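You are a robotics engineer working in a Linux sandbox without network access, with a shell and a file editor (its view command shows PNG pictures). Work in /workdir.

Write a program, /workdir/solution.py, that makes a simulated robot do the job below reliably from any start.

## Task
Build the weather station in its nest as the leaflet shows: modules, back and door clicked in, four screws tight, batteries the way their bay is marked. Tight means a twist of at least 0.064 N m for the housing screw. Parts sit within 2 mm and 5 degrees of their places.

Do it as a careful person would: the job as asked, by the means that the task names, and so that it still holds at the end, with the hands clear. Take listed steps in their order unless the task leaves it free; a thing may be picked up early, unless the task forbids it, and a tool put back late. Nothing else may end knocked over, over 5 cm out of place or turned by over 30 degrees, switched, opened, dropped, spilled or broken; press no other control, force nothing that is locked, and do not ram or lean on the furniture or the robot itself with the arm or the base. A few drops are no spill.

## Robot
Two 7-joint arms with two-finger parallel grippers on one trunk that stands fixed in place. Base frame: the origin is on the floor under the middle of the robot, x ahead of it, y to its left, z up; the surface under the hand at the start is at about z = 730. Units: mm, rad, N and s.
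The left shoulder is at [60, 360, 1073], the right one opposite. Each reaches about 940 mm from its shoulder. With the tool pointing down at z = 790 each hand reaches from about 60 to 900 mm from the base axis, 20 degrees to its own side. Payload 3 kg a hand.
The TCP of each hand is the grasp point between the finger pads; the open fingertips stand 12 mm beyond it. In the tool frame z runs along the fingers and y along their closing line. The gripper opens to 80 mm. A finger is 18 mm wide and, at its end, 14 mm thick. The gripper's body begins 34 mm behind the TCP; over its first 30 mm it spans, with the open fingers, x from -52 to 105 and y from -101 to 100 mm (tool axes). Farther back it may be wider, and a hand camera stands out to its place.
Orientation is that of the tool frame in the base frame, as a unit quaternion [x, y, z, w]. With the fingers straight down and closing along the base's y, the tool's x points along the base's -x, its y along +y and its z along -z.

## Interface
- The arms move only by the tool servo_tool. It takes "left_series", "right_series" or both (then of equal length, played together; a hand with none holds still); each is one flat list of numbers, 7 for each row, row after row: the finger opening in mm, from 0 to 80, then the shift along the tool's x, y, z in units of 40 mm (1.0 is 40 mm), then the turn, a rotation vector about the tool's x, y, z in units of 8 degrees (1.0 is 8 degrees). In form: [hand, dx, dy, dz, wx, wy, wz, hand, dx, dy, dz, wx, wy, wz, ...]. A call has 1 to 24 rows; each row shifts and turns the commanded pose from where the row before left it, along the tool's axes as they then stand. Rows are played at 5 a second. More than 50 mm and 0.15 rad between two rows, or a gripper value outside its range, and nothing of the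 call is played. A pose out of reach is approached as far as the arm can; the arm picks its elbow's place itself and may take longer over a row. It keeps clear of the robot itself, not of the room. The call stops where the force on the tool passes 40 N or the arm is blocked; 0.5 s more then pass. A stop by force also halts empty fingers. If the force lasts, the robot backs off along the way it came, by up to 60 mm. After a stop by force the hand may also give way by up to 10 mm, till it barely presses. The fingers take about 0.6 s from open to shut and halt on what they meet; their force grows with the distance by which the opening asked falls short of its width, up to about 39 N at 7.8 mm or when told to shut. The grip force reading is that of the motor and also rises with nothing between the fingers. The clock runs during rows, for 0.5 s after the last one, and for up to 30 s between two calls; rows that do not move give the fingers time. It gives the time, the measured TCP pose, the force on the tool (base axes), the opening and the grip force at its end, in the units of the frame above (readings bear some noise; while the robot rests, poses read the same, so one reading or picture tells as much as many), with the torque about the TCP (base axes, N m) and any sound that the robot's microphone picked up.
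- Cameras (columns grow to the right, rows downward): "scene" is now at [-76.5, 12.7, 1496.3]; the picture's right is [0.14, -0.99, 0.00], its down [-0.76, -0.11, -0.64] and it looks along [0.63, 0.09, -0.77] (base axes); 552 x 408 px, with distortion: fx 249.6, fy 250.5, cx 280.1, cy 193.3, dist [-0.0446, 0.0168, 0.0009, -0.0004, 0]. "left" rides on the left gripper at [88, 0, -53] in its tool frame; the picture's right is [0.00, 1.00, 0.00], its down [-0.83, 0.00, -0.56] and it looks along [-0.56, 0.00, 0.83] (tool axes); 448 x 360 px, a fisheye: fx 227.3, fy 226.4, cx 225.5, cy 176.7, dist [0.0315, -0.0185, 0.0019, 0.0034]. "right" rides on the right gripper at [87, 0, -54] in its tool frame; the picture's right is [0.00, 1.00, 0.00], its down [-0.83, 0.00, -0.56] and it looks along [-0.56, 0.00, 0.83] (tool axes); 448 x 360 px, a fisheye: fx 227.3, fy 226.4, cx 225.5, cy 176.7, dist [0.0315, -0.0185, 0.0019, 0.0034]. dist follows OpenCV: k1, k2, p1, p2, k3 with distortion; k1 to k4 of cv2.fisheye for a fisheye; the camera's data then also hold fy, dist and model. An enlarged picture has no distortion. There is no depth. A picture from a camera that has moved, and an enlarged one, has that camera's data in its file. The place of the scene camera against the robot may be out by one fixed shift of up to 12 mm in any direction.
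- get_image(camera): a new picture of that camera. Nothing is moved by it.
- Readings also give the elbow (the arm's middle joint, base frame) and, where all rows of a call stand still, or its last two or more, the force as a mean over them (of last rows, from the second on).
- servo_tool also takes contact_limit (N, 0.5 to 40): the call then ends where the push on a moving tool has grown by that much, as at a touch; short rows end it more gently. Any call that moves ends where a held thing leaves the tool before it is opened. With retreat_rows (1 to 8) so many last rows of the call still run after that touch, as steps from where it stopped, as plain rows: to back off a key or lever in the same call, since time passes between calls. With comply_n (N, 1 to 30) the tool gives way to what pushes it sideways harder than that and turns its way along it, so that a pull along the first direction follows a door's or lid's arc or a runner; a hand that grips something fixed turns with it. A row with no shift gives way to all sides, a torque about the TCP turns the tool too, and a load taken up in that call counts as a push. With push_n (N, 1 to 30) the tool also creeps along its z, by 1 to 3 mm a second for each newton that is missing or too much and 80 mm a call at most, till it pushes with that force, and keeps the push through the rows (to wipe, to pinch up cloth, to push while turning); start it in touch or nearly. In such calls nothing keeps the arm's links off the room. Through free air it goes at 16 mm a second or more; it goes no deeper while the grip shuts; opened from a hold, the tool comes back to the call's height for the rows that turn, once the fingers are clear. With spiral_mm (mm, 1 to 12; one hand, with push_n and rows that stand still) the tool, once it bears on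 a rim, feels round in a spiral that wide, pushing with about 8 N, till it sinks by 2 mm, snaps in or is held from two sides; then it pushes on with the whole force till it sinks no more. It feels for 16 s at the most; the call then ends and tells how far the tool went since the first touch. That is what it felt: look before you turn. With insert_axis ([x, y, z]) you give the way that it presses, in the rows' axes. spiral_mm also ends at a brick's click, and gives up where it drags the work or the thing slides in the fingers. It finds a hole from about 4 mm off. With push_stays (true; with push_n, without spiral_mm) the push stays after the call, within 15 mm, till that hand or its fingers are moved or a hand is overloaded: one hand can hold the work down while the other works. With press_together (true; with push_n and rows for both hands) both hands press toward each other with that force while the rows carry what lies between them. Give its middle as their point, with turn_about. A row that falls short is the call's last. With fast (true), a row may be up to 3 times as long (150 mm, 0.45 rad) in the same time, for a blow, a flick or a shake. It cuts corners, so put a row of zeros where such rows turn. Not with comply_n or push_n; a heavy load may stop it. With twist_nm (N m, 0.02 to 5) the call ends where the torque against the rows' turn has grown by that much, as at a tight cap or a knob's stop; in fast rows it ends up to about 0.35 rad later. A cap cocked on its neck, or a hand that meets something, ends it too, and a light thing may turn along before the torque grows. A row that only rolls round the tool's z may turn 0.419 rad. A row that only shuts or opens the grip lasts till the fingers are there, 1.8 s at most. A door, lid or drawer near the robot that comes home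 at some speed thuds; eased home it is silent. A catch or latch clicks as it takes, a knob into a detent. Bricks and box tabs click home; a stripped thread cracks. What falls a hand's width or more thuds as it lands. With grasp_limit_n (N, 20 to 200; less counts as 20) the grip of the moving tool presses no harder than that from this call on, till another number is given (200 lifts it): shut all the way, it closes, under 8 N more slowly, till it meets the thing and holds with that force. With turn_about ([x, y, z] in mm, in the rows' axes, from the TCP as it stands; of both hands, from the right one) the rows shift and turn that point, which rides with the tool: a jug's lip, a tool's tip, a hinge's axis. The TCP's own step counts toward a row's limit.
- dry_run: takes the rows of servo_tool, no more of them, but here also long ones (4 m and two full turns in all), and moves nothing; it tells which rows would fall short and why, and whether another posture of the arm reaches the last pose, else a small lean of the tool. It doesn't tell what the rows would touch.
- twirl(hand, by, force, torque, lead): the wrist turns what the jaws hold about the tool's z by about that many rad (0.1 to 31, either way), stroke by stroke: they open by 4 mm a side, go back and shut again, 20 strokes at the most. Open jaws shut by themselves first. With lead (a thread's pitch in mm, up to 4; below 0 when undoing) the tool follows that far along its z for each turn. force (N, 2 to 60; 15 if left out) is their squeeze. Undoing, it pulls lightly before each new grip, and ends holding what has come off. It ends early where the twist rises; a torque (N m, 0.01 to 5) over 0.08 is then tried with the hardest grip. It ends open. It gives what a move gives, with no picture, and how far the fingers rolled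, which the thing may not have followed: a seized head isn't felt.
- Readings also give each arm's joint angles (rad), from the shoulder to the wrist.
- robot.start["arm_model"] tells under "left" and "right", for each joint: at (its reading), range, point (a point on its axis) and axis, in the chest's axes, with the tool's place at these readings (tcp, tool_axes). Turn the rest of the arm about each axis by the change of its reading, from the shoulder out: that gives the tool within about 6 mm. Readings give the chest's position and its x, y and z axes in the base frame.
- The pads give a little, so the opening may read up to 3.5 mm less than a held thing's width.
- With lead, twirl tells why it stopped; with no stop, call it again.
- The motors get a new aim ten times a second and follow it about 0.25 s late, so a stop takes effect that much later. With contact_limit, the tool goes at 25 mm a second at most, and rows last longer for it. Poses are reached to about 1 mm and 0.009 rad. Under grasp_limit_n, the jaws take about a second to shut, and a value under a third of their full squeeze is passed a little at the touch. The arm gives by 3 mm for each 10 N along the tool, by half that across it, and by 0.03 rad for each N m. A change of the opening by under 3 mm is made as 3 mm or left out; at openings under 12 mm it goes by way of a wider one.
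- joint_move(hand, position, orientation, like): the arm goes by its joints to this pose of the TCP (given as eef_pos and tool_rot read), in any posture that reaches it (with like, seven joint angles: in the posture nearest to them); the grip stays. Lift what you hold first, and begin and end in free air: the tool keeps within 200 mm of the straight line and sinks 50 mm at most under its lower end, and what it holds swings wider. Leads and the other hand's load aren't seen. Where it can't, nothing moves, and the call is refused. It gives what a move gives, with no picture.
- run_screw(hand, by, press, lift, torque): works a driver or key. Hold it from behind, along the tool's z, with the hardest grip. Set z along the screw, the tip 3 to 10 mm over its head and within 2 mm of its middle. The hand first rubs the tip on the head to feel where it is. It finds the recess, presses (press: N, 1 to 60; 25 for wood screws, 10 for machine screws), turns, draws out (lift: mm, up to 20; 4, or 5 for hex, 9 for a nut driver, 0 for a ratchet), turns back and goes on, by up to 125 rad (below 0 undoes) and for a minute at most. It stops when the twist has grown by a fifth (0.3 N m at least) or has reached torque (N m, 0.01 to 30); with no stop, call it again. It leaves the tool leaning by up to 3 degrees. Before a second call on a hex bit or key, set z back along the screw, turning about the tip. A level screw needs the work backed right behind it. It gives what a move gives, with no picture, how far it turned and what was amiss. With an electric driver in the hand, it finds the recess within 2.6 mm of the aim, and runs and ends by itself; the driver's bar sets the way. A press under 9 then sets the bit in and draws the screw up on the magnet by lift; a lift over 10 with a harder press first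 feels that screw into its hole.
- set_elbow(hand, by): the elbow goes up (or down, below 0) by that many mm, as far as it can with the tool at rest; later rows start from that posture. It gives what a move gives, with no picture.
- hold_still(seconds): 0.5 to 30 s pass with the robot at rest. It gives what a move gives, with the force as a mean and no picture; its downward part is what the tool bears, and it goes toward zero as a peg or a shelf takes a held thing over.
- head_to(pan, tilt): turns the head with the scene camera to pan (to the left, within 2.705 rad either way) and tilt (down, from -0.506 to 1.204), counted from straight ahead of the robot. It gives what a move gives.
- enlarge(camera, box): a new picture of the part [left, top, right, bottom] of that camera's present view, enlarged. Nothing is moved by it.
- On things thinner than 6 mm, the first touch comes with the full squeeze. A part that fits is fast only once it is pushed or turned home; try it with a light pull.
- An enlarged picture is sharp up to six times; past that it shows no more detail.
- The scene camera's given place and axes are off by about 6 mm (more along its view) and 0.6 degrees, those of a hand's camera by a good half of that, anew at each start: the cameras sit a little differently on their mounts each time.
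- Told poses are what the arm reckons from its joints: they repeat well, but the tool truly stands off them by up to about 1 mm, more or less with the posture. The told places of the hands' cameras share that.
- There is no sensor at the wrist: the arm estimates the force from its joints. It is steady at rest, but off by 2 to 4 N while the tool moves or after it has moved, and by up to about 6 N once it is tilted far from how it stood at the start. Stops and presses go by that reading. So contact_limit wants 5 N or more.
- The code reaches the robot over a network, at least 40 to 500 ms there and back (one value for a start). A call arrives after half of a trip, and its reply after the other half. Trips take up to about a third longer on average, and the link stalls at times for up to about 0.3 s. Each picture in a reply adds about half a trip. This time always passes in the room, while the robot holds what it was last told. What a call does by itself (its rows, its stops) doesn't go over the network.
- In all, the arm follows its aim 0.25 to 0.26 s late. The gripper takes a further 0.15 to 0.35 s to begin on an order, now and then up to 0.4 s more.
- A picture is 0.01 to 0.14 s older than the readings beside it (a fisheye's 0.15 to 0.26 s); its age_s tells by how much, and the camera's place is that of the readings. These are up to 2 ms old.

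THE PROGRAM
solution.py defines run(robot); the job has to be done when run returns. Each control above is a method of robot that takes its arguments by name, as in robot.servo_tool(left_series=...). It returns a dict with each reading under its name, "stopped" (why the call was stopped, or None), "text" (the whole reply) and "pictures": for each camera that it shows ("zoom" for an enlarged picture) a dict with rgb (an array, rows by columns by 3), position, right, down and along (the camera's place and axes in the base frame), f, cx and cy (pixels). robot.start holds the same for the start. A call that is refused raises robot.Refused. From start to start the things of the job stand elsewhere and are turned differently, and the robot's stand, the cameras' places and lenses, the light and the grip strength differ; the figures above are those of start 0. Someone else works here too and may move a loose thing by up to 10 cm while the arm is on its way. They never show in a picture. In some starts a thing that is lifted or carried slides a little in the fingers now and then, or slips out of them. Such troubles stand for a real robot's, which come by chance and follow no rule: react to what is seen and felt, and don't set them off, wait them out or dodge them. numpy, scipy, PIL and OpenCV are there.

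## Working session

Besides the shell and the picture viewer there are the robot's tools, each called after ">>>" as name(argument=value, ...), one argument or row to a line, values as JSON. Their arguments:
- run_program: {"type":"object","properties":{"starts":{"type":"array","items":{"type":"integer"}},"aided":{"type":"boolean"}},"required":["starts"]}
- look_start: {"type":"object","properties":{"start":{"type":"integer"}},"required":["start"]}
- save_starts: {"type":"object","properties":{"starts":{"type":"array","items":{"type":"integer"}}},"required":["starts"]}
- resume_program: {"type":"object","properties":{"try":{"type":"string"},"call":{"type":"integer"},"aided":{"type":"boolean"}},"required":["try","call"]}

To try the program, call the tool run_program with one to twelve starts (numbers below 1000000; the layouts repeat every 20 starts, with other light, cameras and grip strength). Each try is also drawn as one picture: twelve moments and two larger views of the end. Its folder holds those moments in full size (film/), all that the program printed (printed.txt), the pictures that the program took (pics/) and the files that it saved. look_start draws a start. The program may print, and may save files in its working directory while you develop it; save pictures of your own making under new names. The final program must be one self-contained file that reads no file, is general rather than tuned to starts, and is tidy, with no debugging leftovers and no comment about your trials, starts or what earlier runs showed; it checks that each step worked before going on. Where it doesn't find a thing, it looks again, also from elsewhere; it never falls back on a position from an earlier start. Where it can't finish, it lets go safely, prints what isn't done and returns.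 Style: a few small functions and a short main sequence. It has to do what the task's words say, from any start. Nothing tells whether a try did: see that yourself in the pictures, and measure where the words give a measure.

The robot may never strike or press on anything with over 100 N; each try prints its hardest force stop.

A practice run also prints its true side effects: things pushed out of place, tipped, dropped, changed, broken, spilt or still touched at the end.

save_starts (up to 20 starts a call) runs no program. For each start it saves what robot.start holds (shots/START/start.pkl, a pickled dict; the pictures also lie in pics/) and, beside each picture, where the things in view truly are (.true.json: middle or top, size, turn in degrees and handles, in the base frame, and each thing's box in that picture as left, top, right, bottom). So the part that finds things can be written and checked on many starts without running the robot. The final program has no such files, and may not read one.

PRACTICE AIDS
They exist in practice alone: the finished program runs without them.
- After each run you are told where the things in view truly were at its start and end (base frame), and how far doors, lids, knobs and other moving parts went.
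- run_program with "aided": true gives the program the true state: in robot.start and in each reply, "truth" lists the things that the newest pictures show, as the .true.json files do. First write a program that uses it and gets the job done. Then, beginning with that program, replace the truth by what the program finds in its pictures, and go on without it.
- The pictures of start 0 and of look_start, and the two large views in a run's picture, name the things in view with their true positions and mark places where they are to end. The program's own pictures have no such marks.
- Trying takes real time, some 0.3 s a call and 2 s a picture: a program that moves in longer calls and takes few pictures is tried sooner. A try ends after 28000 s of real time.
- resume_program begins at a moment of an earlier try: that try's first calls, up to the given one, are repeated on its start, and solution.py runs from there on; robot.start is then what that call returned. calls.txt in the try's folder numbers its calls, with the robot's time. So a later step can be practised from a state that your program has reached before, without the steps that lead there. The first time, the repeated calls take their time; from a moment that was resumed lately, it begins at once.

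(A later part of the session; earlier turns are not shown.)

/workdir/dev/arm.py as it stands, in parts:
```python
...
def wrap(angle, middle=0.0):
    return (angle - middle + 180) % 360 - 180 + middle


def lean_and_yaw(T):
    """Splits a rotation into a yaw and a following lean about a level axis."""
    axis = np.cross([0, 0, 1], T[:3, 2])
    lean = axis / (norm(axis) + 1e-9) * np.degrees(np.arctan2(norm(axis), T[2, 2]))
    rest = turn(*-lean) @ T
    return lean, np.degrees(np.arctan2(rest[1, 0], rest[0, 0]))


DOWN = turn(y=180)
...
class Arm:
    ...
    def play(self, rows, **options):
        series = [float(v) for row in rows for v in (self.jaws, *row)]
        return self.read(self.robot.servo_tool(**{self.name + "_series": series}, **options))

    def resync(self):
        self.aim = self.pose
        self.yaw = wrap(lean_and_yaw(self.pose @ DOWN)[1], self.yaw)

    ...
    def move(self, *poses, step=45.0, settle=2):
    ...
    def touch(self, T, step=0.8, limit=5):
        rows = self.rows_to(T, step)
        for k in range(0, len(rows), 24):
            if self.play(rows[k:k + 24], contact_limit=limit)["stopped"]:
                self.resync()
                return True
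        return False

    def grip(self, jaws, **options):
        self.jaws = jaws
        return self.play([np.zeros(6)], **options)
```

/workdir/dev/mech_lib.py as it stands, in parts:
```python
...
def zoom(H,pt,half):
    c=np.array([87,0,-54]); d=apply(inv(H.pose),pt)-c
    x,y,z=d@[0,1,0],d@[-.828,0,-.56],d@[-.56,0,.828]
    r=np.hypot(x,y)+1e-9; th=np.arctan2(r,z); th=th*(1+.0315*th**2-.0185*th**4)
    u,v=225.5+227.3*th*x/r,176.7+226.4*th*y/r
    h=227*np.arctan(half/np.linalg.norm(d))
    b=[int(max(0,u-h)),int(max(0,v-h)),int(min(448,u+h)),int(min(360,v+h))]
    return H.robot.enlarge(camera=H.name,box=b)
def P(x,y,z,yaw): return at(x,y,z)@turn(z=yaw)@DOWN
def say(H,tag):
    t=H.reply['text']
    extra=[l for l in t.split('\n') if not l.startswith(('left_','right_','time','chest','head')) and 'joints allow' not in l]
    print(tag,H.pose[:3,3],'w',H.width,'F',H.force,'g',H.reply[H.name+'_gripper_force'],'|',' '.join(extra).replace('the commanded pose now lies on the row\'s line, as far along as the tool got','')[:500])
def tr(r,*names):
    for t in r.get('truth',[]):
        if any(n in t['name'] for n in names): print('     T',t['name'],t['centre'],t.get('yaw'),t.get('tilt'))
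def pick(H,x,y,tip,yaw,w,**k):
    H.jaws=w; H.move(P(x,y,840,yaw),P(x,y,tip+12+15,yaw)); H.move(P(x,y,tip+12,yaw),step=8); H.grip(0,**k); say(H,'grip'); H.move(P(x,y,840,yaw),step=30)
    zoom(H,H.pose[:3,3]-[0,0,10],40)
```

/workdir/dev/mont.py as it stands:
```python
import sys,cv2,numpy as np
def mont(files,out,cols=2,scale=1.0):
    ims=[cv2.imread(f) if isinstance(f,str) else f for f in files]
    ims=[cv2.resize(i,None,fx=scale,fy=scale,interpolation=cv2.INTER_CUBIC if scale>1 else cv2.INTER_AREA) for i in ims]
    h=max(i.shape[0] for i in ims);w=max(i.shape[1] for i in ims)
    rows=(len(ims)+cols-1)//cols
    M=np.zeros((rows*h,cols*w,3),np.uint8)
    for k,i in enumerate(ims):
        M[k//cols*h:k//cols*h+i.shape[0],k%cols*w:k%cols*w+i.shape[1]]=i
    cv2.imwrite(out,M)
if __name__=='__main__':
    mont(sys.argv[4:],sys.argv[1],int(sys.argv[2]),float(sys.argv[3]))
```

View /workdir/dev/m.png

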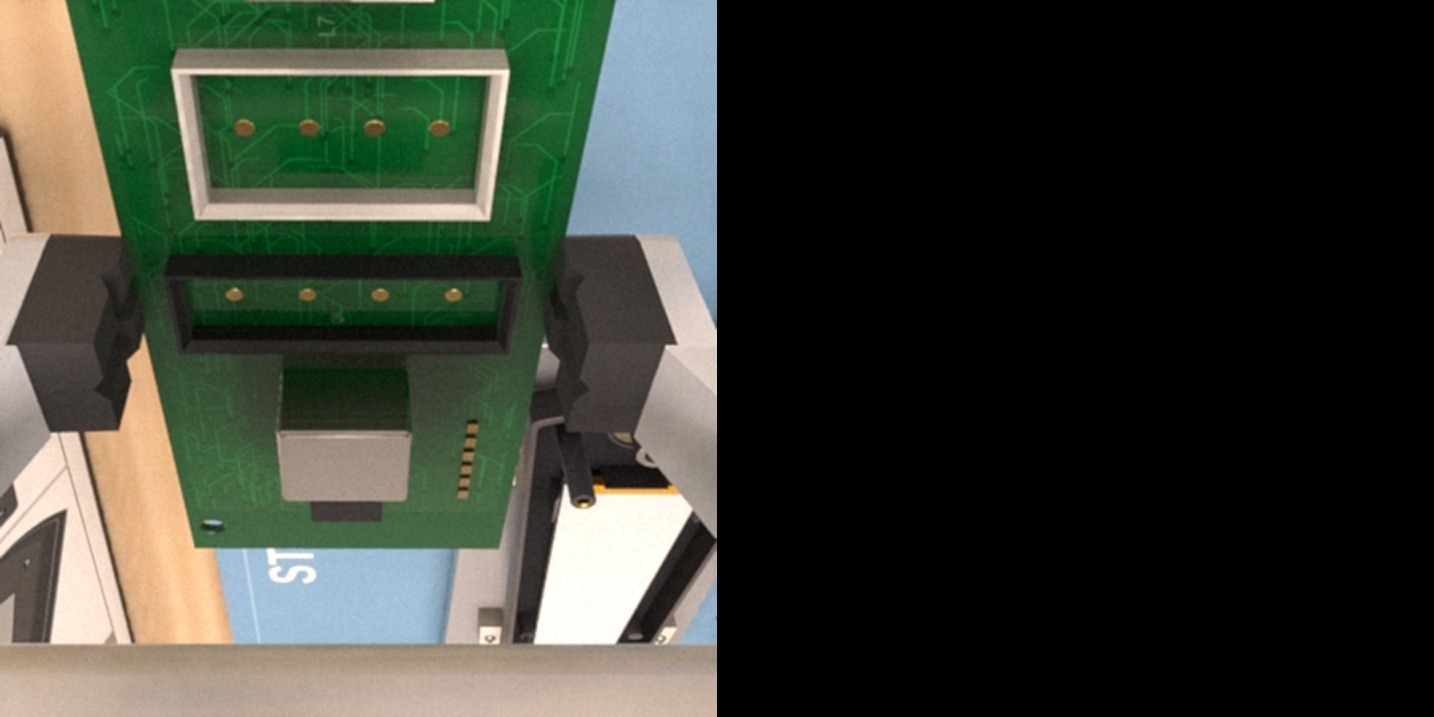

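View /workdir/runs/010_start0/film.png

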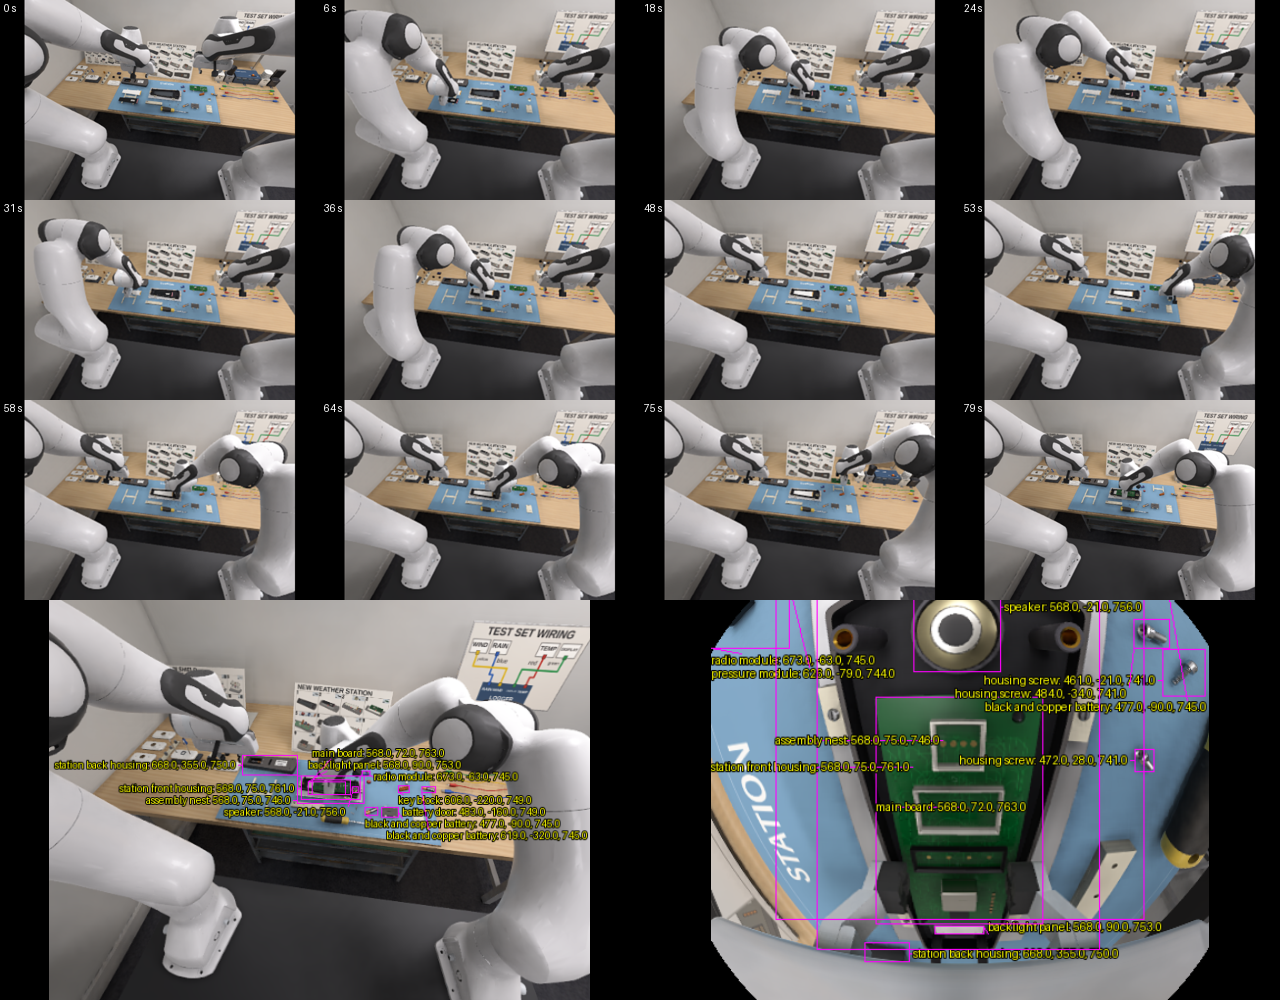

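```bash
cd /workdir && cat > dev/t.py <<'E'
def run(robot):
    L,R=Arm(robot,'left'),Arm(robot,'right')
    X,Y=568,75
    pick(R,668,-169,748.6,90,34)
    R.move(P(X,Y+22.85,840,90),P(X,Y+22.85,782,90)); R.touch(P(X,Y+22.85,766,90)); say(R,'touch'); tr(zoom(R,[X,Y,750],100),'main board'); R.grip(30); R.move(P(X,Y,850,90)); tr(zoom(R,[X,Y,750],100),'main board')
    for name,x,y,yaw,w,tip,sy in (('pressure',626,-79,35,30,743,-58.9),('radio',673,-63,-158+180,46,743,-31),('key',606,-220,24,56,744,-2.1)):
      try:
        pick(R,x,y,tip,yaw,w)
        R.move(P(X,Y+sy,840,90),P(X,Y+sy,785,90)); R.touch(P(X,Y+sy,770,90)); say(R,'touch'); tr(zoom(R,[X,Y+sy,760],30),name)
        R.play([np.zeros(6)]*8,push_n=25,spiral_mm=2); say(R,'push'); R.resync(); tr(zoom(R,[X,Y+sy,760],30),name)
        R.grip(R.width+10); R.move(P(X,Y,850,90)); tr(zoom(R,[X,Y-30,760],50),name)
      except Trouble as e: print(e)
E
cat dev/arm.py dev/mech_lib.py dev/t.py > solution.py
```

```text
(no output)
```

>>> resume_program(
  try="009_start0",
  call=37,
  aided=true,
)

```text
start 0: the program ran to its end; ended at 185 s after 49 calls; force stops 0; side effects: none; picture: runs/011_start0/film.png
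truly, at the start (base frame, mm): display glass middle [466.0, 350.0, 747.0], turned -90.0 degrees; backlight panel middle [550.0, 350.0, 747.0], turned -90.0 degrees; speaker middle [563.0, -278.0, 745.0], turned -109.0 degrees; main board middle [668.0, -195.0, 752.0], turned -90.0 degrees; key block middle [606.0, -220.0, 749.0], turned 24.0 degrees; radio module middle [673.0, -63.0, 745.0], turned -158.0 degrees; pressure module middle [626.0, -79.0, 744.0], turned 35.0 degrees; station back housing middle [668.0, 355.0, 750.0], turned -90.0 degrees; housing screw middle [461.0, -21.0, 741.0], turned 53.0 degrees; housing screw middle [472.0, 28.0, 741.0], turned 149.0 degrees; housing screw middle [484.0, -34.0, 741.0], turned 178.0 degrees; battery door middle [483.0, -160.0, 749.0], turned -90.0 degrees; black and copper battery middle [477.0, -90.0, 745.0], turned 123.0 degrees; black and copper battery middle [619.0, -320.0, 745.0], turned 78.0 degrees; screw rack middle [468.0, 150.0, 743.0], turned 0.0 degrees; glass rest middle [508.0, 350.0, 742.0], turned -90.0 degrees
truly, at the end (base frame, mm): display glass middle [567.0, 89.0, 750.0], turned -90.0 degrees; backlight panel middle [567.0, 89.0, 753.0], turned -90.0 degrees; speaker middle [568.0, -23.0, 756.0], turned -106.0 degrees; main board middle [567.0, 71.0, 763.0], turned -90.0 degrees; key block middle [568.0, 73.0, 770.0], turned 90.0 degrees; radio module middle [567.0, 43.0, 766.0], turned -90.0 degrees; pressure module middle [544.0, -92.0, 744.0], turned 41.0 degrees; station back housing middle [668.0, 355.0, 750.0], turned -90.0 degrees; housing screw middle [468.0, 201.0, 750.0], turned -90.0 degrees; housing screw middle [461.0, -20.0, 741.0], turned 108.0 degrees; housing screw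 middle [471.0, 28.0, 741.0], turned -156.0 degrees; housing screw middle [484.0, -35.0, 741.0], turned -127.0 degrees; battery door middle [483.0, -160.0, 749.0], turned -90.0 degrees; black and copper battery middle [477.0, -90.0, 745.0], turned 124.0 degrees; black and copper battery middle [619.0, -320.0, 745.0], turned 78.0 degrees; station front housing middle [567.0, 74.0, 761.0], turned -90.0 degrees
grip [ 666.9 -169.2  761.9] w 17.2 F [-2.3 -0.1  2.2] g 38.6 | 
touch [568.2  97.7 773.3] w 17.2 F [-1.2 -0.1  0.2] g 39.0 | stopped in row 16 (right hand): the force on the tool changed by as much as was asked; 
     T main board [569.0, 72.0, 763.0] -90.0 0
     T main board [569.0, 72.0, 763.0] -90.0 0
grip [624.9 -79.6 755.3] w 0.0 F [-2.1  0.8 -1.1] g 29.0 | 
touch [567.6  16.2 774.2] w 0.0 F [-2.9  0.  -0.2] g 29.3 | stopped in row 16 (right hand): the force on the tool changed by as much as was asked; 
     T pressure module [544.0, -92.0, 744.0] 41.0 0
push [565.3  14.3 774.1] w 0.0 F [0.4 1.3 9.4] g 30.3 | the right tool went since the first touch: [-3.1, -2.0, -0.1]
     T pressure module [544.0, -92.0, 744.0] 41.0 0
the right hand fell short of its aim
grip [672.8 -62.9 754.6] w 29.0 F [-0.8  0.7  1.1] g 39.5 | 
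touch [568.5  44.3 779.3] w 29.0 F [-0.2 -0.6 -0.1] g 39.0 | stopped in row 11 (right hand): the force on the tool changed by as much as was asked; 
     T radio module [569.0, 44.0, 770.0] -90.0 0
push [565.9  45.6 775.6] w 29.0 F [-0.1 -0.5  1.6] g 39.3 | the right tool went since the first touch: [-2.9, 0.5, -3.6] heard: snap stopped in row 8 (right hand): it sank and bears again, or is held from two sides; the commanded pose is now the measured one
     T radio module [567.0, 45.0, 766.0] -90.0 0
     T radio module [567.0, 45.0, 766.0] -90.0 0
grip [ 606.2 -220.3  756.3] w 38.9 F [-3.2  3.3  0.1] g 38.7 | 
touch [568.9  73.5 781.8] w 38.7 F [-0.4  1.   1.3] g 38.5 | stopped in row 9 (right hand): the force on the tool changed by as much as was asked; 
     T key block [570.0, 72.0, 773.0] 90.0 0
push [566.2  74.  777.3] w 38.7 F [-4.  -3.6  9.8] g 38.1 | the right tool went since the first touch: [-3.2, 0.0, -4.5]
     T key block [567.0, 73.0, 769.0] 90.0 0
     T key block [568.0, 73.0, 770.0] 90.0 0
```

```bash
cd /workdir && python3 dev/mont.py dev/m.png 5 0.8 $(ls runs/011_start0/pics/*zoom.png | tail -n +2); tail -n 50 runs/011_start0/calls.txt | tr '\n' ';'
```

```text
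37 65.6 s enlarge;38 69.5 s servo_tool;39 71.1 s servo_tool;40 73.0 s servo_tool;41 74.8 s servo_tool;42 75.1 s enlarge;43 78.2 s servo_tool;44 82.2 s servo_tool;45 82.5 s enlarge;46 84.0 s servo_tool;47 85.6 s servo_tool;48 85.9 s enlarge;49 89.1 s servo_tool;50 90.7 s servo_tool;51 92.3 s servo_tool;52 94.1 s servo_tool;53 94.4 s enlarge;54 97.6 s servo_tool;55 101.5 s servo_tool;56 101.9 s enlarge;57 119.5 s servo_tool;58 119.8 s enlarge;59 121.7 s servo_tool;60 123.5 s servo_tool;61 126.9 s servo_tool;62 128.5 s servo_tool;63 130.2 s servo_tool;64 132.0 s servo_tool;65 132.4 s enlarge;66 135.9 s servo_tool;67 139.0 s servo_tool;68 139.3 s enlarge;69 143.9 s servo_tool;70 144.2 s enlarge;71 145.7 s servo_tool;72 147.3 s servo_tool;73 147.6 s enlarge;74 151.1 s servo_tool;75 152.7 s servo_tool;76 154.6 s servo_tool;77 156.4 s servo_tool;78 156.7 s enlarge;79 160.0 s servo_tool;80 162.7 s servo_tool;81 163.0 s enlarge;82 180.7 s servo_tool;83 181.0 s enlarge;84 183.0 s servo_tool;85 184.6 s servo_tool;86 184.9 s enlarge;
```

View /workdir/dev/m.png

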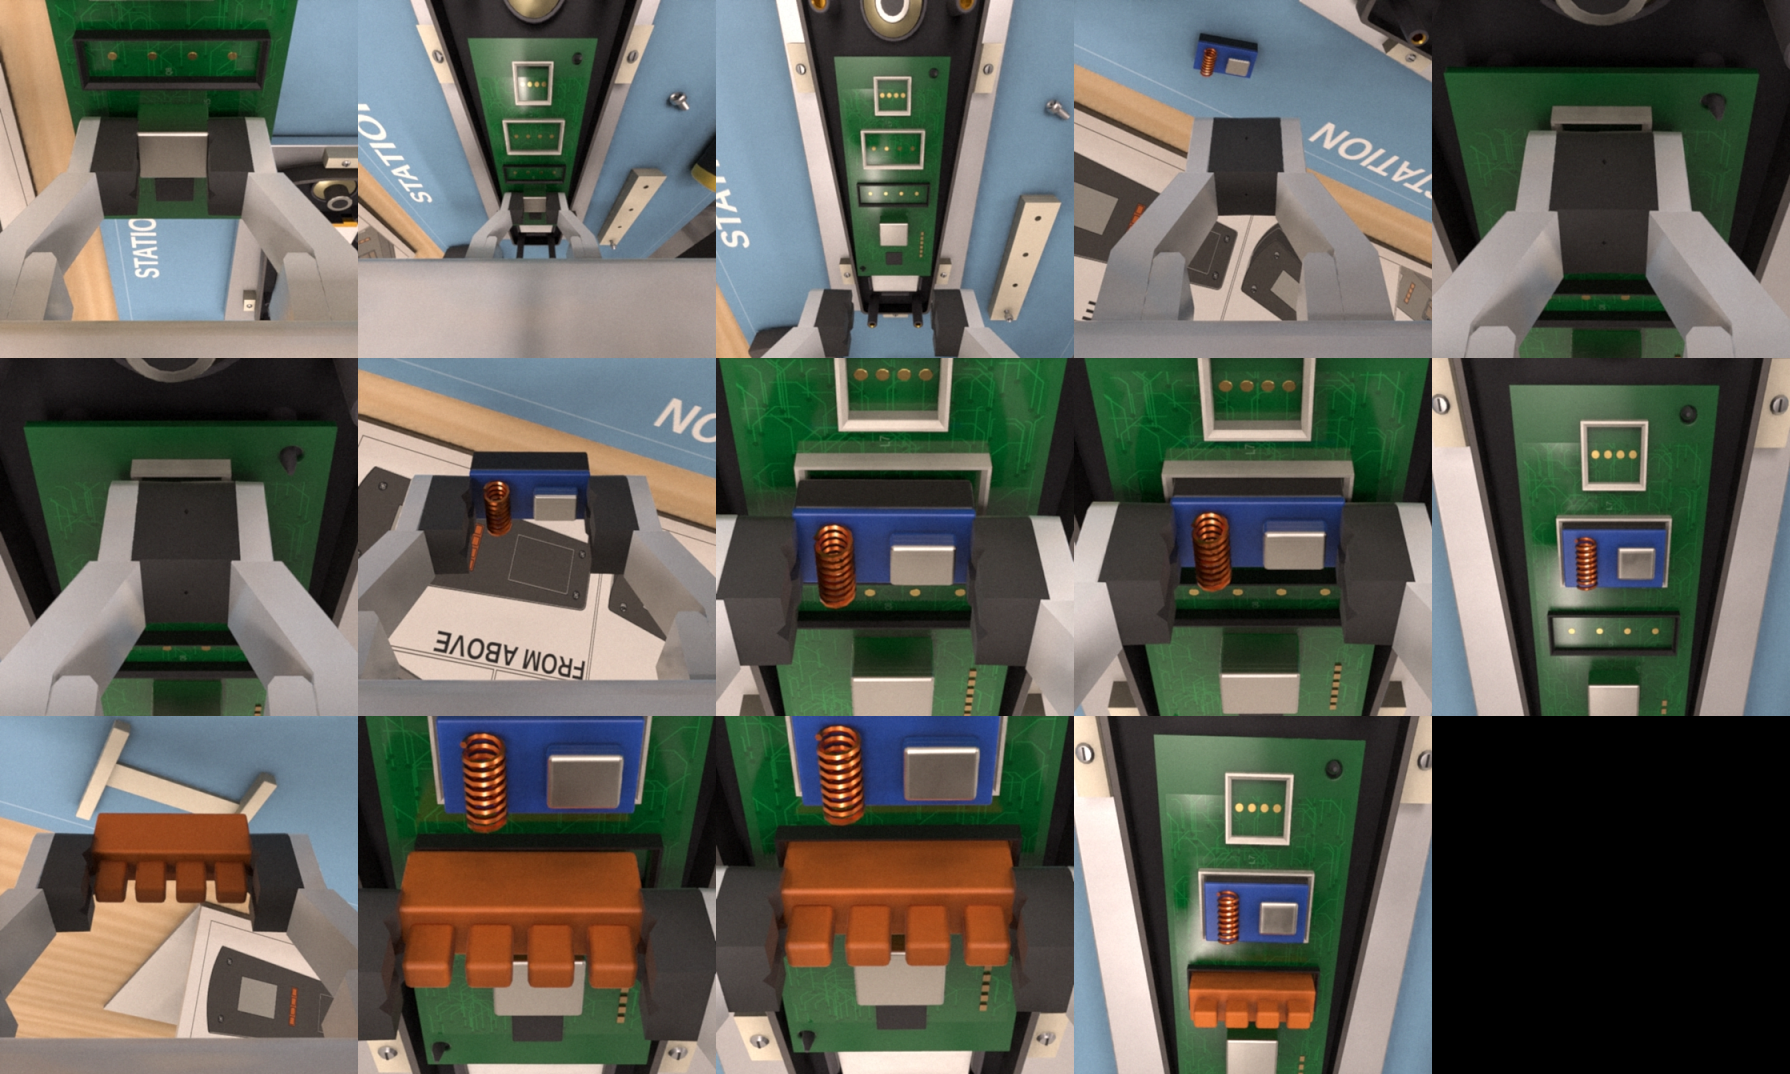

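```bash
cd /workdir && cat > dev/t.py <<'E'
def press(H,n=25,rows=8):
    H.play([np.zeros(6)]*rows,push_n=n); say(H,'press'); H.resync()
def run(robot):
    L,R=Arm(robot,'left'),Arm(robot,'right')
    X,Y=567,74
    try:
        R.jaws=0; R.move(P(X,73,800,90)); R.touch(P(X,73,785,90)); say(R,'touch key'); press(R); R.move(P(X,73,840,90)); tr(zoom(R,[X,Y-30,760],50),'key','main board')
        pick(R,544,-92,743,41,30); sy=-58.9
        R.move(P(X-.7,Y+sy,840,90),P(X-.7,Y+sy,785,90)); R.touch(P(X-.7,Y+sy,770,90)); say(R,'touch'); tr(zoom(R,[X,Y+sy,760],30),'pressure')
        press(R); tr(zoom(R,[X,Y+sy,760],30),'pressure')
        R.grip(R.width+10); R.move(P(X,Y,850,90)); tr(zoom(R,[X,Y-30,760],50),'pressure','front h')
        R.move(P(480,-350,950,0))
        L.jaws=80
        L.move(P(668,365,860,-90)); zoom(L,[668,355,750],130); L.move(P(668,365,790,-90)); L.move(P(668,365,760,-90),step=8); L.grip(0); say(L,'grip'); L.move(P(668,365,850,-90)); tr(zoom(L,[668,355,830],130),'back h')
        L.move(P(X,Y+10,850,-90),P(X,Y+10,806,-90)); tr(zoom(L,[X,Y,780],130),'back h'); L.touch(P(X,Y+10,775,-90)); say(L,'touch'); tr(zoom(L,[X,Y,780],130),'back h')
        press(L); tr(zoom(L,[X,Y,780],130),'back h','front h'); L.grip(80); L.move(P(X,Y,900,-90));  tr(zoom(L,[X,Y,780],130),'back h','front h')
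    except Trouble as e: print(e)
E
cat dev/arm.py dev/mech_lib.py dev/t.py > solution.py
```

```text
(no output)
```

>>> resume_program(
  try="011_start0",
  call=86,
  aided=true,
)

```text
start 0: the program ran to its end; ended at 195 s after 4 calls; force stops 0; side effects: none; picture: runs/012_start0/film.png
truly, at the start (base frame, mm): display glass middle [466.0, 350.0, 747.0], turned -90.0 degrees; backlight panel middle [550.0, 350.0, 747.0], turned -90.0 degrees; speaker middle [563.0, -278.0, 745.0], turned -109.0 degrees; main board middle [668.0, -195.0, 752.0], turned -90.0 degrees; key block middle [606.0, -220.0, 749.0], turned 24.0 degrees; radio module middle [673.0, -63.0, 745.0], turned -158.0 degrees; pressure module middle [626.0, -79.0, 744.0], turned 35.0 degrees; station back housing middle [668.0, 355.0, 750.0], turned -90.0 degrees; housing screw middle [461.0, -21.0, 741.0], turned 53.0 degrees; housing screw middle [472.0, 28.0, 741.0], turned 149.0 degrees; housing screw middle [484.0, -34.0, 741.0], turned 178.0 degrees; battery door middle [483.0, -160.0, 749.0], turned -90.0 degrees; black and copper battery middle [477.0, -90.0, 745.0], turned 123.0 degrees; black and copper battery middle [619.0, -320.0, 745.0], turned 78.0 degrees; screw rack middle [468.0, 150.0, 743.0], turned 0.0 degrees; glass rest middle [508.0, 350.0, 742.0], turned -90.0 degrees
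truly, at the end (base frame, mm): display glass middle [568.0, 90.0, 750.0], turned -89.0 degrees; backlight panel middle [568.0, 90.0, 753.0], turned -90.0 degrees; speaker middle [568.0, -22.0, 756.0], turned -106.0 degrees; main board middle [567.0, 72.0, 763.0], turned -90.0 degrees; key block middle [567.0, 74.0, 770.0], turned 90.0 degrees; radio module middle [567.0, 44.0, 766.0], turned -90.0 degrees; pressure module middle [544.0, -92.0, 744.0], turned 41.0 degrees; station back housing middle [668.0, 355.0, 750.0], turned -90.0 degrees; housing screw middle [468.0, 201.0, 750.0], turned -90.0 degrees; housing screw middle [461.0, -20.0, 741.0], turned 108.0 degrees; housing screw middle [471.0, 28.0, 741.0], turned -156.0 degrees; housing screw middle [484.0, -35.0, 741.0], turned -127.0 degrees; battery door middle [483.0, -160.0, 749.0], turned -90.0 degrees; black and copper battery middle [477.0, -90.0, 745.0], turned 124.0 degrees; black and copper battery middle [619.0, -320.0, 745.0], turned 78.0 degrees; station front housing middle [568.0, 75.0, 761.0], turned -90.0 degrees
touch key [567.2  72.7 791.7] w 0.0 F [0.4 0.  0.4] g 29.9 | stopped in row 14 (right hand): the force on the tool changed by as much as was asked; 
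press [568.1  73.1 791.4] w 0.0 F [-6.5 -7.7 25.5] g 30.9 | 
the right hand fell short of its aim
```

```bash
cd /workdir && cat > dev/t.py <<'E'
def press(H,n=25,rows=8):
    H.play([np.zeros(6)]*rows,push_n=n); say(H,'press'); H.resync()
def run(robot):
    L,R=Arm(robot,'left'),Arm(robot,'right')
    X,Y=567,74
    def up(H,d):
        H.play([np.r_[0,0,-d/40,0,0,0],np.zeros(6),np.zeros(6)]); say(H,'up %g'%d); H.resync()
    try:
        R.jaws=0; R.move(P(X,73,800,90)); R.touch(P(X,73,785,90)); say(R,'touch key'); press(R,30,12); print(R.reply['text'])
        R.play([np.zeros(6)]*3); say(R,'still'); up(R,20); up(R,20)
        tr(zoom(R,[X,Y-30,760],50),'key','main board')
        R.jaws=52; R.move(P(X,73.5,800,90)); R.move(P(X,73.5,777,90),step=8); R.grip(0); say(R,'grip')
        for k in range(4): up(R,2)
        tr(zoom(R,[X,Y,760],50),'key','main board')
        R.move(P(X,73,830,90)); R.move(P(X,73,830,-70)); print(R.yaw, R.reply['text'][-300:])
    except Trouble as e: print(e)
E
cat dev/arm.py dev/mech_lib.py dev/t.py > solution.py
```

```text
(no output)
```

>>> resume_program(
  try="011_start0",
  call=86,
  aided=true,
)

```text
start 0: the program ran to its end; ended at 217 s after 17 calls; force stops 0; side effects: wx keys is still touched; picture: runs/013_start0/film.png
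truly, at the start (base frame, mm): display glass middle [466.0, 350.0, 747.0], turned -90.0 degrees; backlight panel middle [550.0, 350.0, 747.0], turned -90.0 degrees; speaker middle [563.0, -278.0, 745.0], turned -109.0 degrees; main board middle [668.0, -195.0, 752.0], turned -90.0 degrees; key block middle [606.0, -220.0, 749.0], turned 24.0 degrees; radio module middle [673.0, -63.0, 745.0], turned -158.0 degrees; pressure module middle [626.0, -79.0, 744.0], turned 35.0 degrees; station back housing middle [668.0, 355.0, 750.0], turned -90.0 degrees; housing screw middle [461.0, -21.0, 741.0], turned 53.0 degrees; housing screw middle [472.0, 28.0, 741.0], turned 149.0 degrees; housing screw middle [484.0, -34.0, 741.0], turned 178.0 degrees; battery door middle [483.0, -160.0, 749.0], turned -90.0 degrees; black and copper battery middle [477.0, -90.0, 745.0], turned 123.0 degrees; black and copper battery middle [619.0, -320.0, 745.0], turned 78.0 degrees; screw rack middle [468.0, 150.0, 743.0], turned 0.0 degrees; glass rest middle [508.0, 350.0, 742.0], turned -90.0 degrees
truly, at the end (base frame, mm): backlight panel middle [568.0, 90.0, 753.0], turned -90.0 degrees; speaker middle [568.0, -22.0, 756.0], turned -106.0 degrees; main board middle [568.0, 72.0, 763.0], turned -90.0 degrees; key block middle [568.0, 73.0, 823.0], turned -70.0 degrees; radio module middle [568.0, 44.0, 766.0], turned -90.0 degrees; pressure module middle [544.0, -92.0, 744.0], turned 41.0 degrees; station back housing middle [668.0, 355.0, 750.0], turned -90.0 degrees; housing screw middle [468.0, 201.0, 750.0], turned -90.0 degrees; housing screw middle [461.0, -20.0, 741.0], turned 108.0 degrees; housing screw middle [471.0, 28.0, 741.0], turned -156.0 degrees; housing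 screw middle [484.0, -35.0, 741.0], turned -127.0 degrees; battery door middle [483.0, -160.0, 749.0], turned -90.0 degrees; black and copper battery middle [477.0, -90.0, 745.0], turned 124.0 degrees; station front housing middle [568.0, 75.0, 761.0], turned -90.0 degrees; assembly nest middle [567.0, 74.0, 746.0], turned -90.0 degrees; light blue kit board middle [548.0, 75.0, 734.0], turned -90.0 degrees
touch key [567.1  72.8 791.7] w 0.0 F [-0.3 -0.6  1.5] g 30.8 | stopped in row 14 (right hand): the force on the tool changed by as much as was asked; 
press [568.   73.1 791.3] w 0.0 F [-8.8 -9.8 30.7] g 30.5 | 
time: 194.0
left_eef_pos: [477.5, 399.7, 949.8]
left_tool_rot: [0.0, 1.0, 0.0, 0.003]
left_contact_force: [-0.9, 1.1, -0.7]
left_mean force: [-0.92, 1.16, -0.76]
left_wrist_torque: [-0.12, -0.28, 0.04]
left_opening: 52.1
left_gripper_force: 0.0
left_joint angles: [0.131, -0.192, -0.234, 2.634, -0.07, 0.689, -0.044]
left_elbow: [80.9, 375.9, 1397.9]
right_eef_pos: [568.0, 73.1, 791.3]
right_tool_rot: [-0.706, 0.708, 0.002, 0.003]
right_contact_force: [-8.8, -9.8, 30.7]
right_mean force: [-8.22, -8.93, 27.15]
right_wrist_torque: [0.0, -0.05, 0.28]
right_opening: 0.0
right_gripper_force: 30.5
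right_joint angles: [0.407, 0.789, 0.328, 1.709, -0.354, 0.698, -0.651]
right_elbow: [305.9, -224.9, 1240.0]
right joints allow a turn about the tool's z of: [3.491, -3.316]
chest position: [-0.7, -0.4, 1073.2]
chest axes: [[1.0, 0.0, 0.0008], [0.0, 1.0, 0.0003], [-0.0008, -0.0003, 1.0]]
head pan, tilt: [0.145, 0.874]
still [568.1  73.1 791.3] w 0.0 F [-8.6 -9.6 30.6] g 30.4 | 
up 20 [566.5  72.5 796.4] w 0.0 F [-1.  -0.7  2. ] g 30.0 | 
up 20 [567.1  72.9 816.9] w 0.0 F [-0.9  1.1  0.5] g 30.8 | 
     T main board [568.0, 72.0, 763.0] -90.0 0
     T key block [568.0, 74.0, 770.0] 90.0 0
grip [566.8  73.5 776.8] w 39.2 F [-0.9  1.2  0.5] g 38.4 | 
up 2 [567.   73.5 778.8] w 39.2 F [-1.2  1.6 -0.6] g 39.3 | 
up 2 [566.6  73.4 780.7] w 39.2 F [-0.3  1.7 -0.2] g 38.9 | 
up 2 [566.9  73.5 782.5] w 39.2 F [ 0.4  1.5 -0.7] g 39.2 | 
up 2 [566.7  73.3 784.7] w 39.2 F [ 0.8  1.5 -1.1] g 39.0 | 
     T main board [568.0, 72.0, 763.0] -90.0 0
     T key block [568.0, 74.0, 777.0] 90.0 0
-70.00000000000001 ht_joint angles: [0.859, 0.682, -0.168, 1.735, 0.159, 0.737, 1.826]
right_elbow: [242.2, -169.9, 1267.0]
right joints allow a turn about the tool's z of: [0.698, -6.109]
chest position: [0.2, -0.0, 1072.8]
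chest axes: [[1.0, 0.0, 0.0], [0.0, 1.0, 0.0], [0.0, 0.0, 1.0]]
head pan, tilt: [0.145, 0.874]
```

```bash
cd /workdir && tail -2 runs/013_start0/calls.txt; cat > dev/t.py <<'E'
def press(H,n=25,rows=8):
    H.play([np.zeros(6)]*rows,push_n=n); say(H,'press'); H.resync()
def run(robot):
    L,R=Arm(robot,'left'),Arm(robot,'right')
    X,Y=567,73
    def up(H,d):
        H.play([np.r_[0,0,-d/40,0,0,0],np.zeros(6),np.zeros(6)]); say(H,'up %g'%d); H.resync()
    try:
        R.jaws=0; R.yaw=-70
        R.winding=lambda T: wrap(lean_and_yaw(T @ DOWN)[1], -70)
        R.move(P(X,Y,790,-90)); tr(zoom(R,[X,Y,770],40),'key','main board');  R.touch(P(X,Y,770,-90)); say(R,'touch key');  tr(zoom(R,[X,Y,770],40),'key','main board')
        press(R,10); tr(zoom(R,[X,Y,770],40),'key','main board')
        press(R,25); tr(zoom(R,[X,Y,770],40),'key','main board')
    except Trouble as e: print(e)
E
cat dev/arm.py dev/mech_lib.py dev/t.py > solution.py
```

```text
102 211.4 s servo_tool
103 216.7 s servo_tool
```

>>> resume_program(
  try="013_start0",
  call=103,
  aided=true,
)

```text
start 0: the program ran to its end; ended at 230 s after 8 calls; force stops 0; side effects: wx keys is still touched; picture: runs/014_start0/film.png
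truly, at the start (base frame, mm): display glass middle [466.0, 350.0, 747.0], turned -90.0 degrees; backlight panel middle [550.0, 350.0, 747.0], turned -90.0 degrees; speaker middle [563.0, -278.0, 745.0], turned -109.0 degrees; main board middle [668.0, -195.0, 752.0], turned -90.0 degrees; key block middle [606.0, -220.0, 749.0], turned 24.0 degrees; radio module middle [673.0, -63.0, 745.0], turned -158.0 degrees; pressure module middle [626.0, -79.0, 744.0], turned 35.0 degrees; station back housing middle [668.0, 355.0, 750.0], turned -90.0 degrees; housing screw middle [461.0, -21.0, 741.0], turned 53.0 degrees; housing screw middle [472.0, 28.0, 741.0], turned 149.0 degrees; housing screw middle [484.0, -34.0, 741.0], turned 178.0 degrees; battery door middle [483.0, -160.0, 749.0], turned -90.0 degrees; black and copper battery middle [477.0, -90.0, 745.0], turned 123.0 degrees; black and copper battery middle [619.0, -320.0, 745.0], turned 78.0 degrees; screw rack middle [468.0, 150.0, 743.0], turned 0.0 degrees; glass rest middle [508.0, 350.0, 742.0], turned -90.0 degrees
truly, at the end (base frame, mm): backlight panel middle [568.0, 90.0, 753.0], turned -90.0 degrees; speaker middle [569.0, -22.0, 756.0], turned -106.0 degrees; main board middle [569.0, 73.0, 763.0], turned -90.0 degrees; key block middle [569.0, 74.0, 769.0], turned -90.0 degrees; radio module middle [569.0, 45.0, 766.0], turned -90.0 degrees; pressure module middle [544.0, -92.0, 744.0], turned 41.0 degrees; station back housing middle [668.0, 355.0, 750.0], turned -90.0 degrees; housing screw middle [468.0, 201.0, 750.0], turned -90.0 degrees; housing screw middle [461.0, -20.0, 741.0], turned 108.0 degrees; housing screw middle [471.0, 28.0, 741.0], turned -156.0 degrees; housing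 screw middle [484.0, -35.0, 741.0], turned -127.0 degrees; battery door middle [483.0, -160.0, 749.0], turned -90.0 degrees; black and copper battery middle [477.0, -90.0, 745.0], turned 124.0 degrees; station front housing middle [568.0, 75.0, 761.0], turned -90.0 degrees; assembly nest middle [568.0, 74.0, 746.0], turned -90.0 degrees; light blue kit board middle [548.0, 75.0, 734.0], turned -90.0 degrees
     T main board [568.0, 72.0, 763.0] -90.0 0
     T key block [568.0, 72.0, 783.0] -90.0 0
touch key [567.   73.  778.4] w 38.7 F [-1.6  0.4 -0.9] g 38.1 | stopped in row 19 (right hand): the force on the tool changed by as much as was asked; 
     T main board [568.0, 72.0, 763.0] -90.0 0
     T key block [568.0, 73.0, 770.0] -90.0 0
press [568.   73.4 778.5] w 38.7 F [-2.9 -0.3  9.4] g 37.4 | 
     T main board [568.0, 72.0, 763.0] -90.0 0
     T key block [568.0, 73.0, 769.0] -90.0 0
press [568.4  74.2 777. ] w 38.7 F [-6.4 -3.7 25.3] g 37.6 | 
     T main board [569.0, 73.0, 763.0] -90.0 0
     T key block [569.0, 74.0, 769.0] -90.0 0
```

```bash
cd /workdir && tail -2 runs/014_start0/calls.txt; cat > dev/t.py <<'E'
def press(H,n=25,rows=8):
    H.play([np.zeros(6)]*rows,push_n=n); say(H,'press'); H.resync()
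def run(robot):
    L,R=Arm(robot,'left'),Arm(robot,'right')
    X,Y=567,73
    def up(H,d):
        H.play([np.r_[0,0,-d/40,0,0,0],np.zeros(6),np.zeros(6)]); say(H,'up %g'%d); H.resync()
    R.jaws=0
    press(R,30); 
    for k in range(10):
        up(R,2)
        if R.force[2]<-4: break
    tr(zoom(R,[X,Y,770],40),'key','main board')
E
cat dev/arm.py dev/mech_lib.py dev/t.py > solution.py; python3 dev/mont.py dev/m.png 4 1 $(ls runs/014_start0/pics/*zoom.png | tail -n 4)
```

```text
110 229.2 s servo_tool
111 229.6 s enlarge
```

>>> resume_program(
  try="014_start0",
  call=111,
  aided=true,
)

```text
start 0: the program ran to its end; ended at 247 s after 12 calls; force stops 0; side effects: wx keys is still touched; picture: runs/015_start0/film.png
truly, at the start (base frame, mm): display glass middle [466.0, 350.0, 747.0], turned -90.0 degrees; backlight panel middle [550.0, 350.0, 747.0], turned -90.0 degrees; speaker middle [563.0, -278.0, 745.0], turned -109.0 degrees; main board middle [668.0, -195.0, 752.0], turned -90.0 degrees; key block middle [606.0, -220.0, 749.0], turned 24.0 degrees; radio module middle [673.0, -63.0, 745.0], turned -158.0 degrees; pressure module middle [626.0, -79.0, 744.0], turned 35.0 degrees; station back housing middle [668.0, 355.0, 750.0], turned -90.0 degrees; housing screw middle [461.0, -21.0, 741.0], turned 53.0 degrees; housing screw middle [472.0, 28.0, 741.0], turned 149.0 degrees; housing screw middle [484.0, -34.0, 741.0], turned 178.0 degrees; battery door middle [483.0, -160.0, 749.0], turned -90.0 degrees; black and copper battery middle [477.0, -90.0, 745.0], turned 123.0 degrees; black and copper battery middle [619.0, -320.0, 745.0], turned 78.0 degrees; screw rack middle [468.0, 150.0, 743.0], turned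 0.0 degrees; glass rest middle [508.0, 350.0, 742.0], turned -90.0 degrees
truly, at the end (base frame, mm): backlight panel middle [568.0, 90.0, 753.0], turned -90.0 degrees; speaker middle [569.0, -22.0, 756.0], turned -106.0 degrees; main board middle [568.0, 71.0, 763.0], turned -90.0 degrees; key block middle [568.0, 72.0, 773.0], turned -90.0 degrees; radio module middle [568.0, 43.0, 766.0], turned -90.0 degrees; pressure module middle [544.0, -92.0, 744.0], turned 41.0 degrees; station back housing middle [668.0, 355.0, 750.0], turned -90.0 degrees; housing screw middle [468.0, 201.0, 750.0], turned -90.0 degrees; housing screw middle [461.0, -20.0, 741.0], turned 108.0 degrees; housing screw middle [471.0, 28.0, 741.0], turned -156.0 degrees; housing screw middle [484.0, -35.0, 741.0], turned -127.0 degrees; battery door middle [483.0, -160.0, 749.0], turned -90.0 degrees; black and copper battery middle [477.0, -90.0, 745.0], turned 124.0 degrees; station front housing middle [568.0, 75.0, 761.0], turned -90.0 degrees; assembly nest middle [568.0, 74.0, 746.0], turned -90.0 degrees; light blue kit board middle [548.0, 75.0, 734.0], turned -90.0 degrees
press [568.5  74.6 773.9] w 39.2 F [-7.1 -3.8 29.2] g 39.1 | 
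up 2 [568.7  74.7 773.7] w 39.2 F [-6.1 -1.7 25. ] g 38.9 | 
up 2 [568.8  74.7 773.7] w 39.2 F [-4.4 -0.5 20.9] g 39.3 | 
up 2 [568.8  74.7 773.9] w 38.9 F [-3.5 -0.1 19.1] g 39.0 | 
up 2 [568.7  74.7 773.9] w 39.2 F [-2.3  1.3 14.8] g 38.9 | 
up 2 [568.7  74.5 773.9] w 38.9 F [-0.5  2.5 10.7] g 39.6 | 
up 2 [568.4  74.2 774. ] w 38.9 F [0.  0.7 7.7] g 38.6 | 
up 2 [567.5  73.6 773.8] w 38.9 F [0.1 1.  4.7] g 38.9 | 
up 2 [567.   72.5 773.9] w 39.2 F [-0.9  0.1  1.7] g 39.2 | 
up 2 [567.   72.5 774.7] w 39.2 F [-0.3  0.1 -1.1] g 39.2 | 
up 2 [567.   72.7 777.3] w 39.2 F [-0.9  0.5 -1.9] g 38.5 | 
     T main board [568.0, 71.0, 763.0] -90.0 0
     T key block [568.0, 72.0, 773.0] -90.0 0
```

View /workdir/dev/m.png

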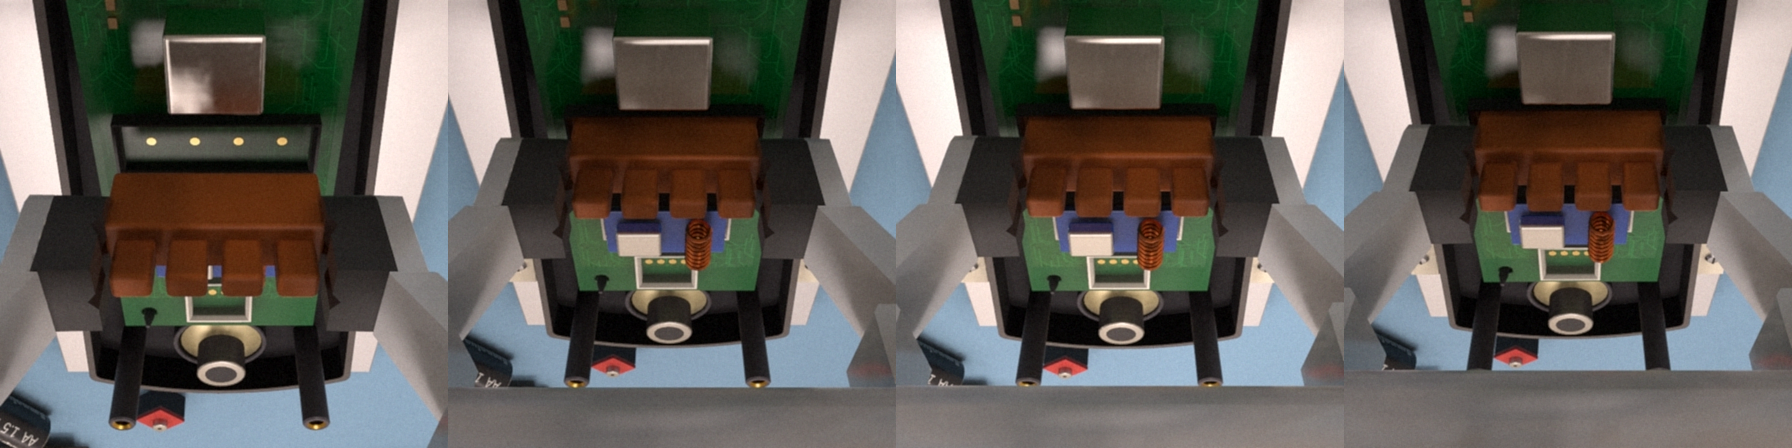

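```bash
cd /workdir && ls runs/002_start1/pics runs/003_start0/pics | tr '\n' ' '; python3 dev/mont.py dev/m.png 6 0.6 $(ls runs/003_start0/pics/*zoom.png | head -24)
```

```text
runs/002_start1/pics: 000_left.json 000_left.png 000_right.json 000_right.png 000_scene.json 000_scene.png  runs/003_start0/pics: 000_left.json 000_left.png 000_right.json 000_right.png 000_scene.json 000_scene.png 002_scene.json 002_scene.png 003_zoom.json 003_zoom.png 004_zoom.json 004_zoom.png 005_zoom.json 005_zoom.png 006_zoom.json 006_zoom.png 007_zoom.json 007_zoom.png 008_zoom.json 008_zoom.png 009_zoom.json 009_zoom.png 010_zoom.json 010_zoom.png 011_zoom.json 011_zoom.png 
```

View /workdir/dev/m.png

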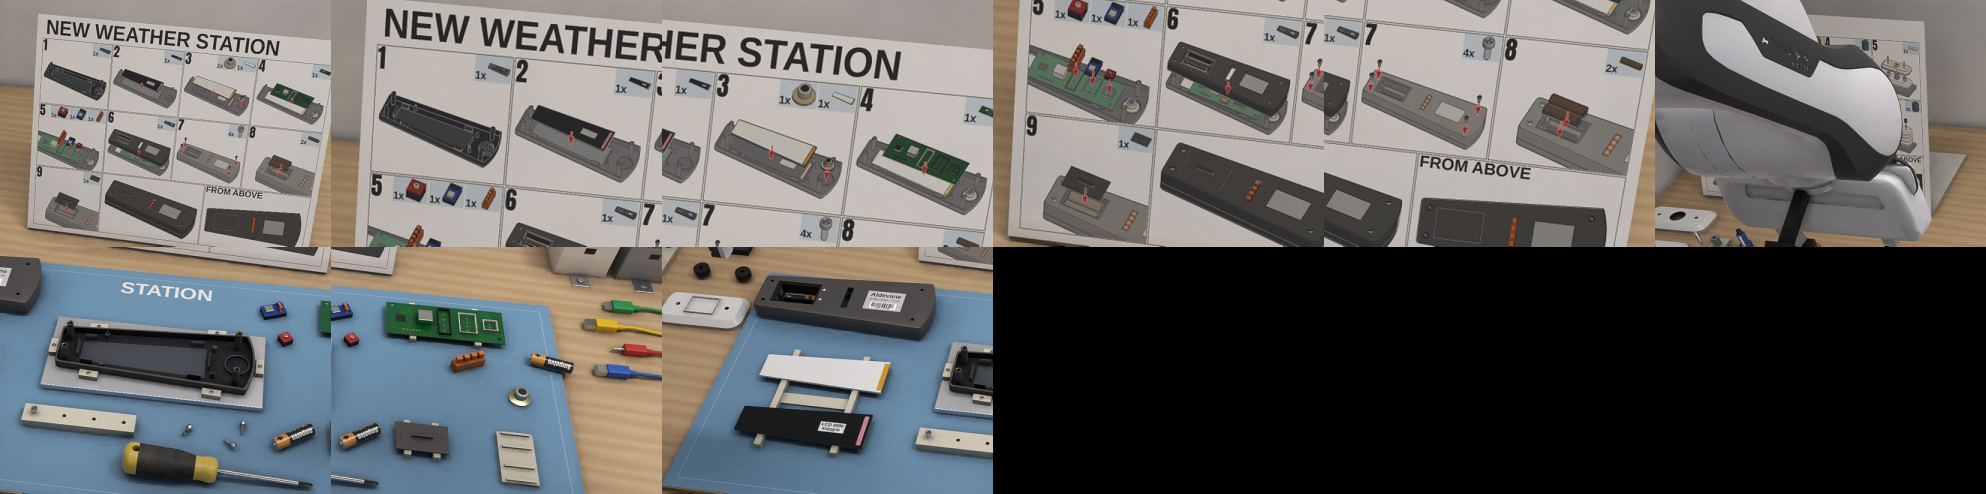

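```bash
cd /workdir && cat >> dev/mech_lib.py <<'E'
def press(H,n=25,rows=8,**k):
    H.play([np.zeros(6)]*rows,push_n=n,**k); say(H,'press')
def up(H,d):
    n=int(d/30)+1
    H.play([np.r_[0,0,-d/40/n,0,0,0]]*n+[np.zeros(6)]*2); say(H,'up %g'%d); H.resync()
E
cat > dev/t.py <<'E'
def run(robot):
    L,R=Arm(robot,'left'),Arm(robot,'right')
    X,Y=567,74
    try:
        pick(R,544,-92,743,41,30); sy=-58.9
        R.move(P(X-.7,Y+sy,840,90),P(X-.7,Y+sy,785,90)); R.touch(P(X-.7,Y+sy,770,90)); say(R,'touch'); tr(zoom(R,[X,Y+sy,760],30),'pressure')
        press(R,20); tr(zoom(R,[X,Y+sy,760],30),'pressure'); up(R,9)
        R.grip(R.width+10); up(R,30); R.move(P(X,Y,850,90)); tr(zoom(R,[X,Y-30,760],50),'pressure','front h')
        R.move(P(480,-350,950,0))
        L.jaws=80
        L.move(P(668,365,860,-90)); zoom(L,[668,355,750],130); L.move(P(668,365,790,-90)); L.move(P(668,365,760,-90),step=8); L.grip(0); say(L,'grip'); L.move(P(668,365,850,-90)); tr(zoom(L,[668,355,830],130),'back h')
        L.move(P(X,Y+10,850,-90),P(X,Y+10,806,-90)); tr(zoom(L,[X,Y,780],130),'back h'); L.touch(P(X,Y+10,775,-90)); say(L,'touch'); tr(zoom(L,[X,Y,780],130),'back h')
        press(L,20); tr(zoom(L,[X,Y,780],130),'back h','front h'); up(L,9); L.grip(80); up(L,100);  tr(zoom(L,[X,Y,780],130),'back h','front h')
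    except Trouble as e: print(e)
E
cat dev/arm.py dev/mech_lib.py dev/t.py > solution.py
```

```text
(no output)
```

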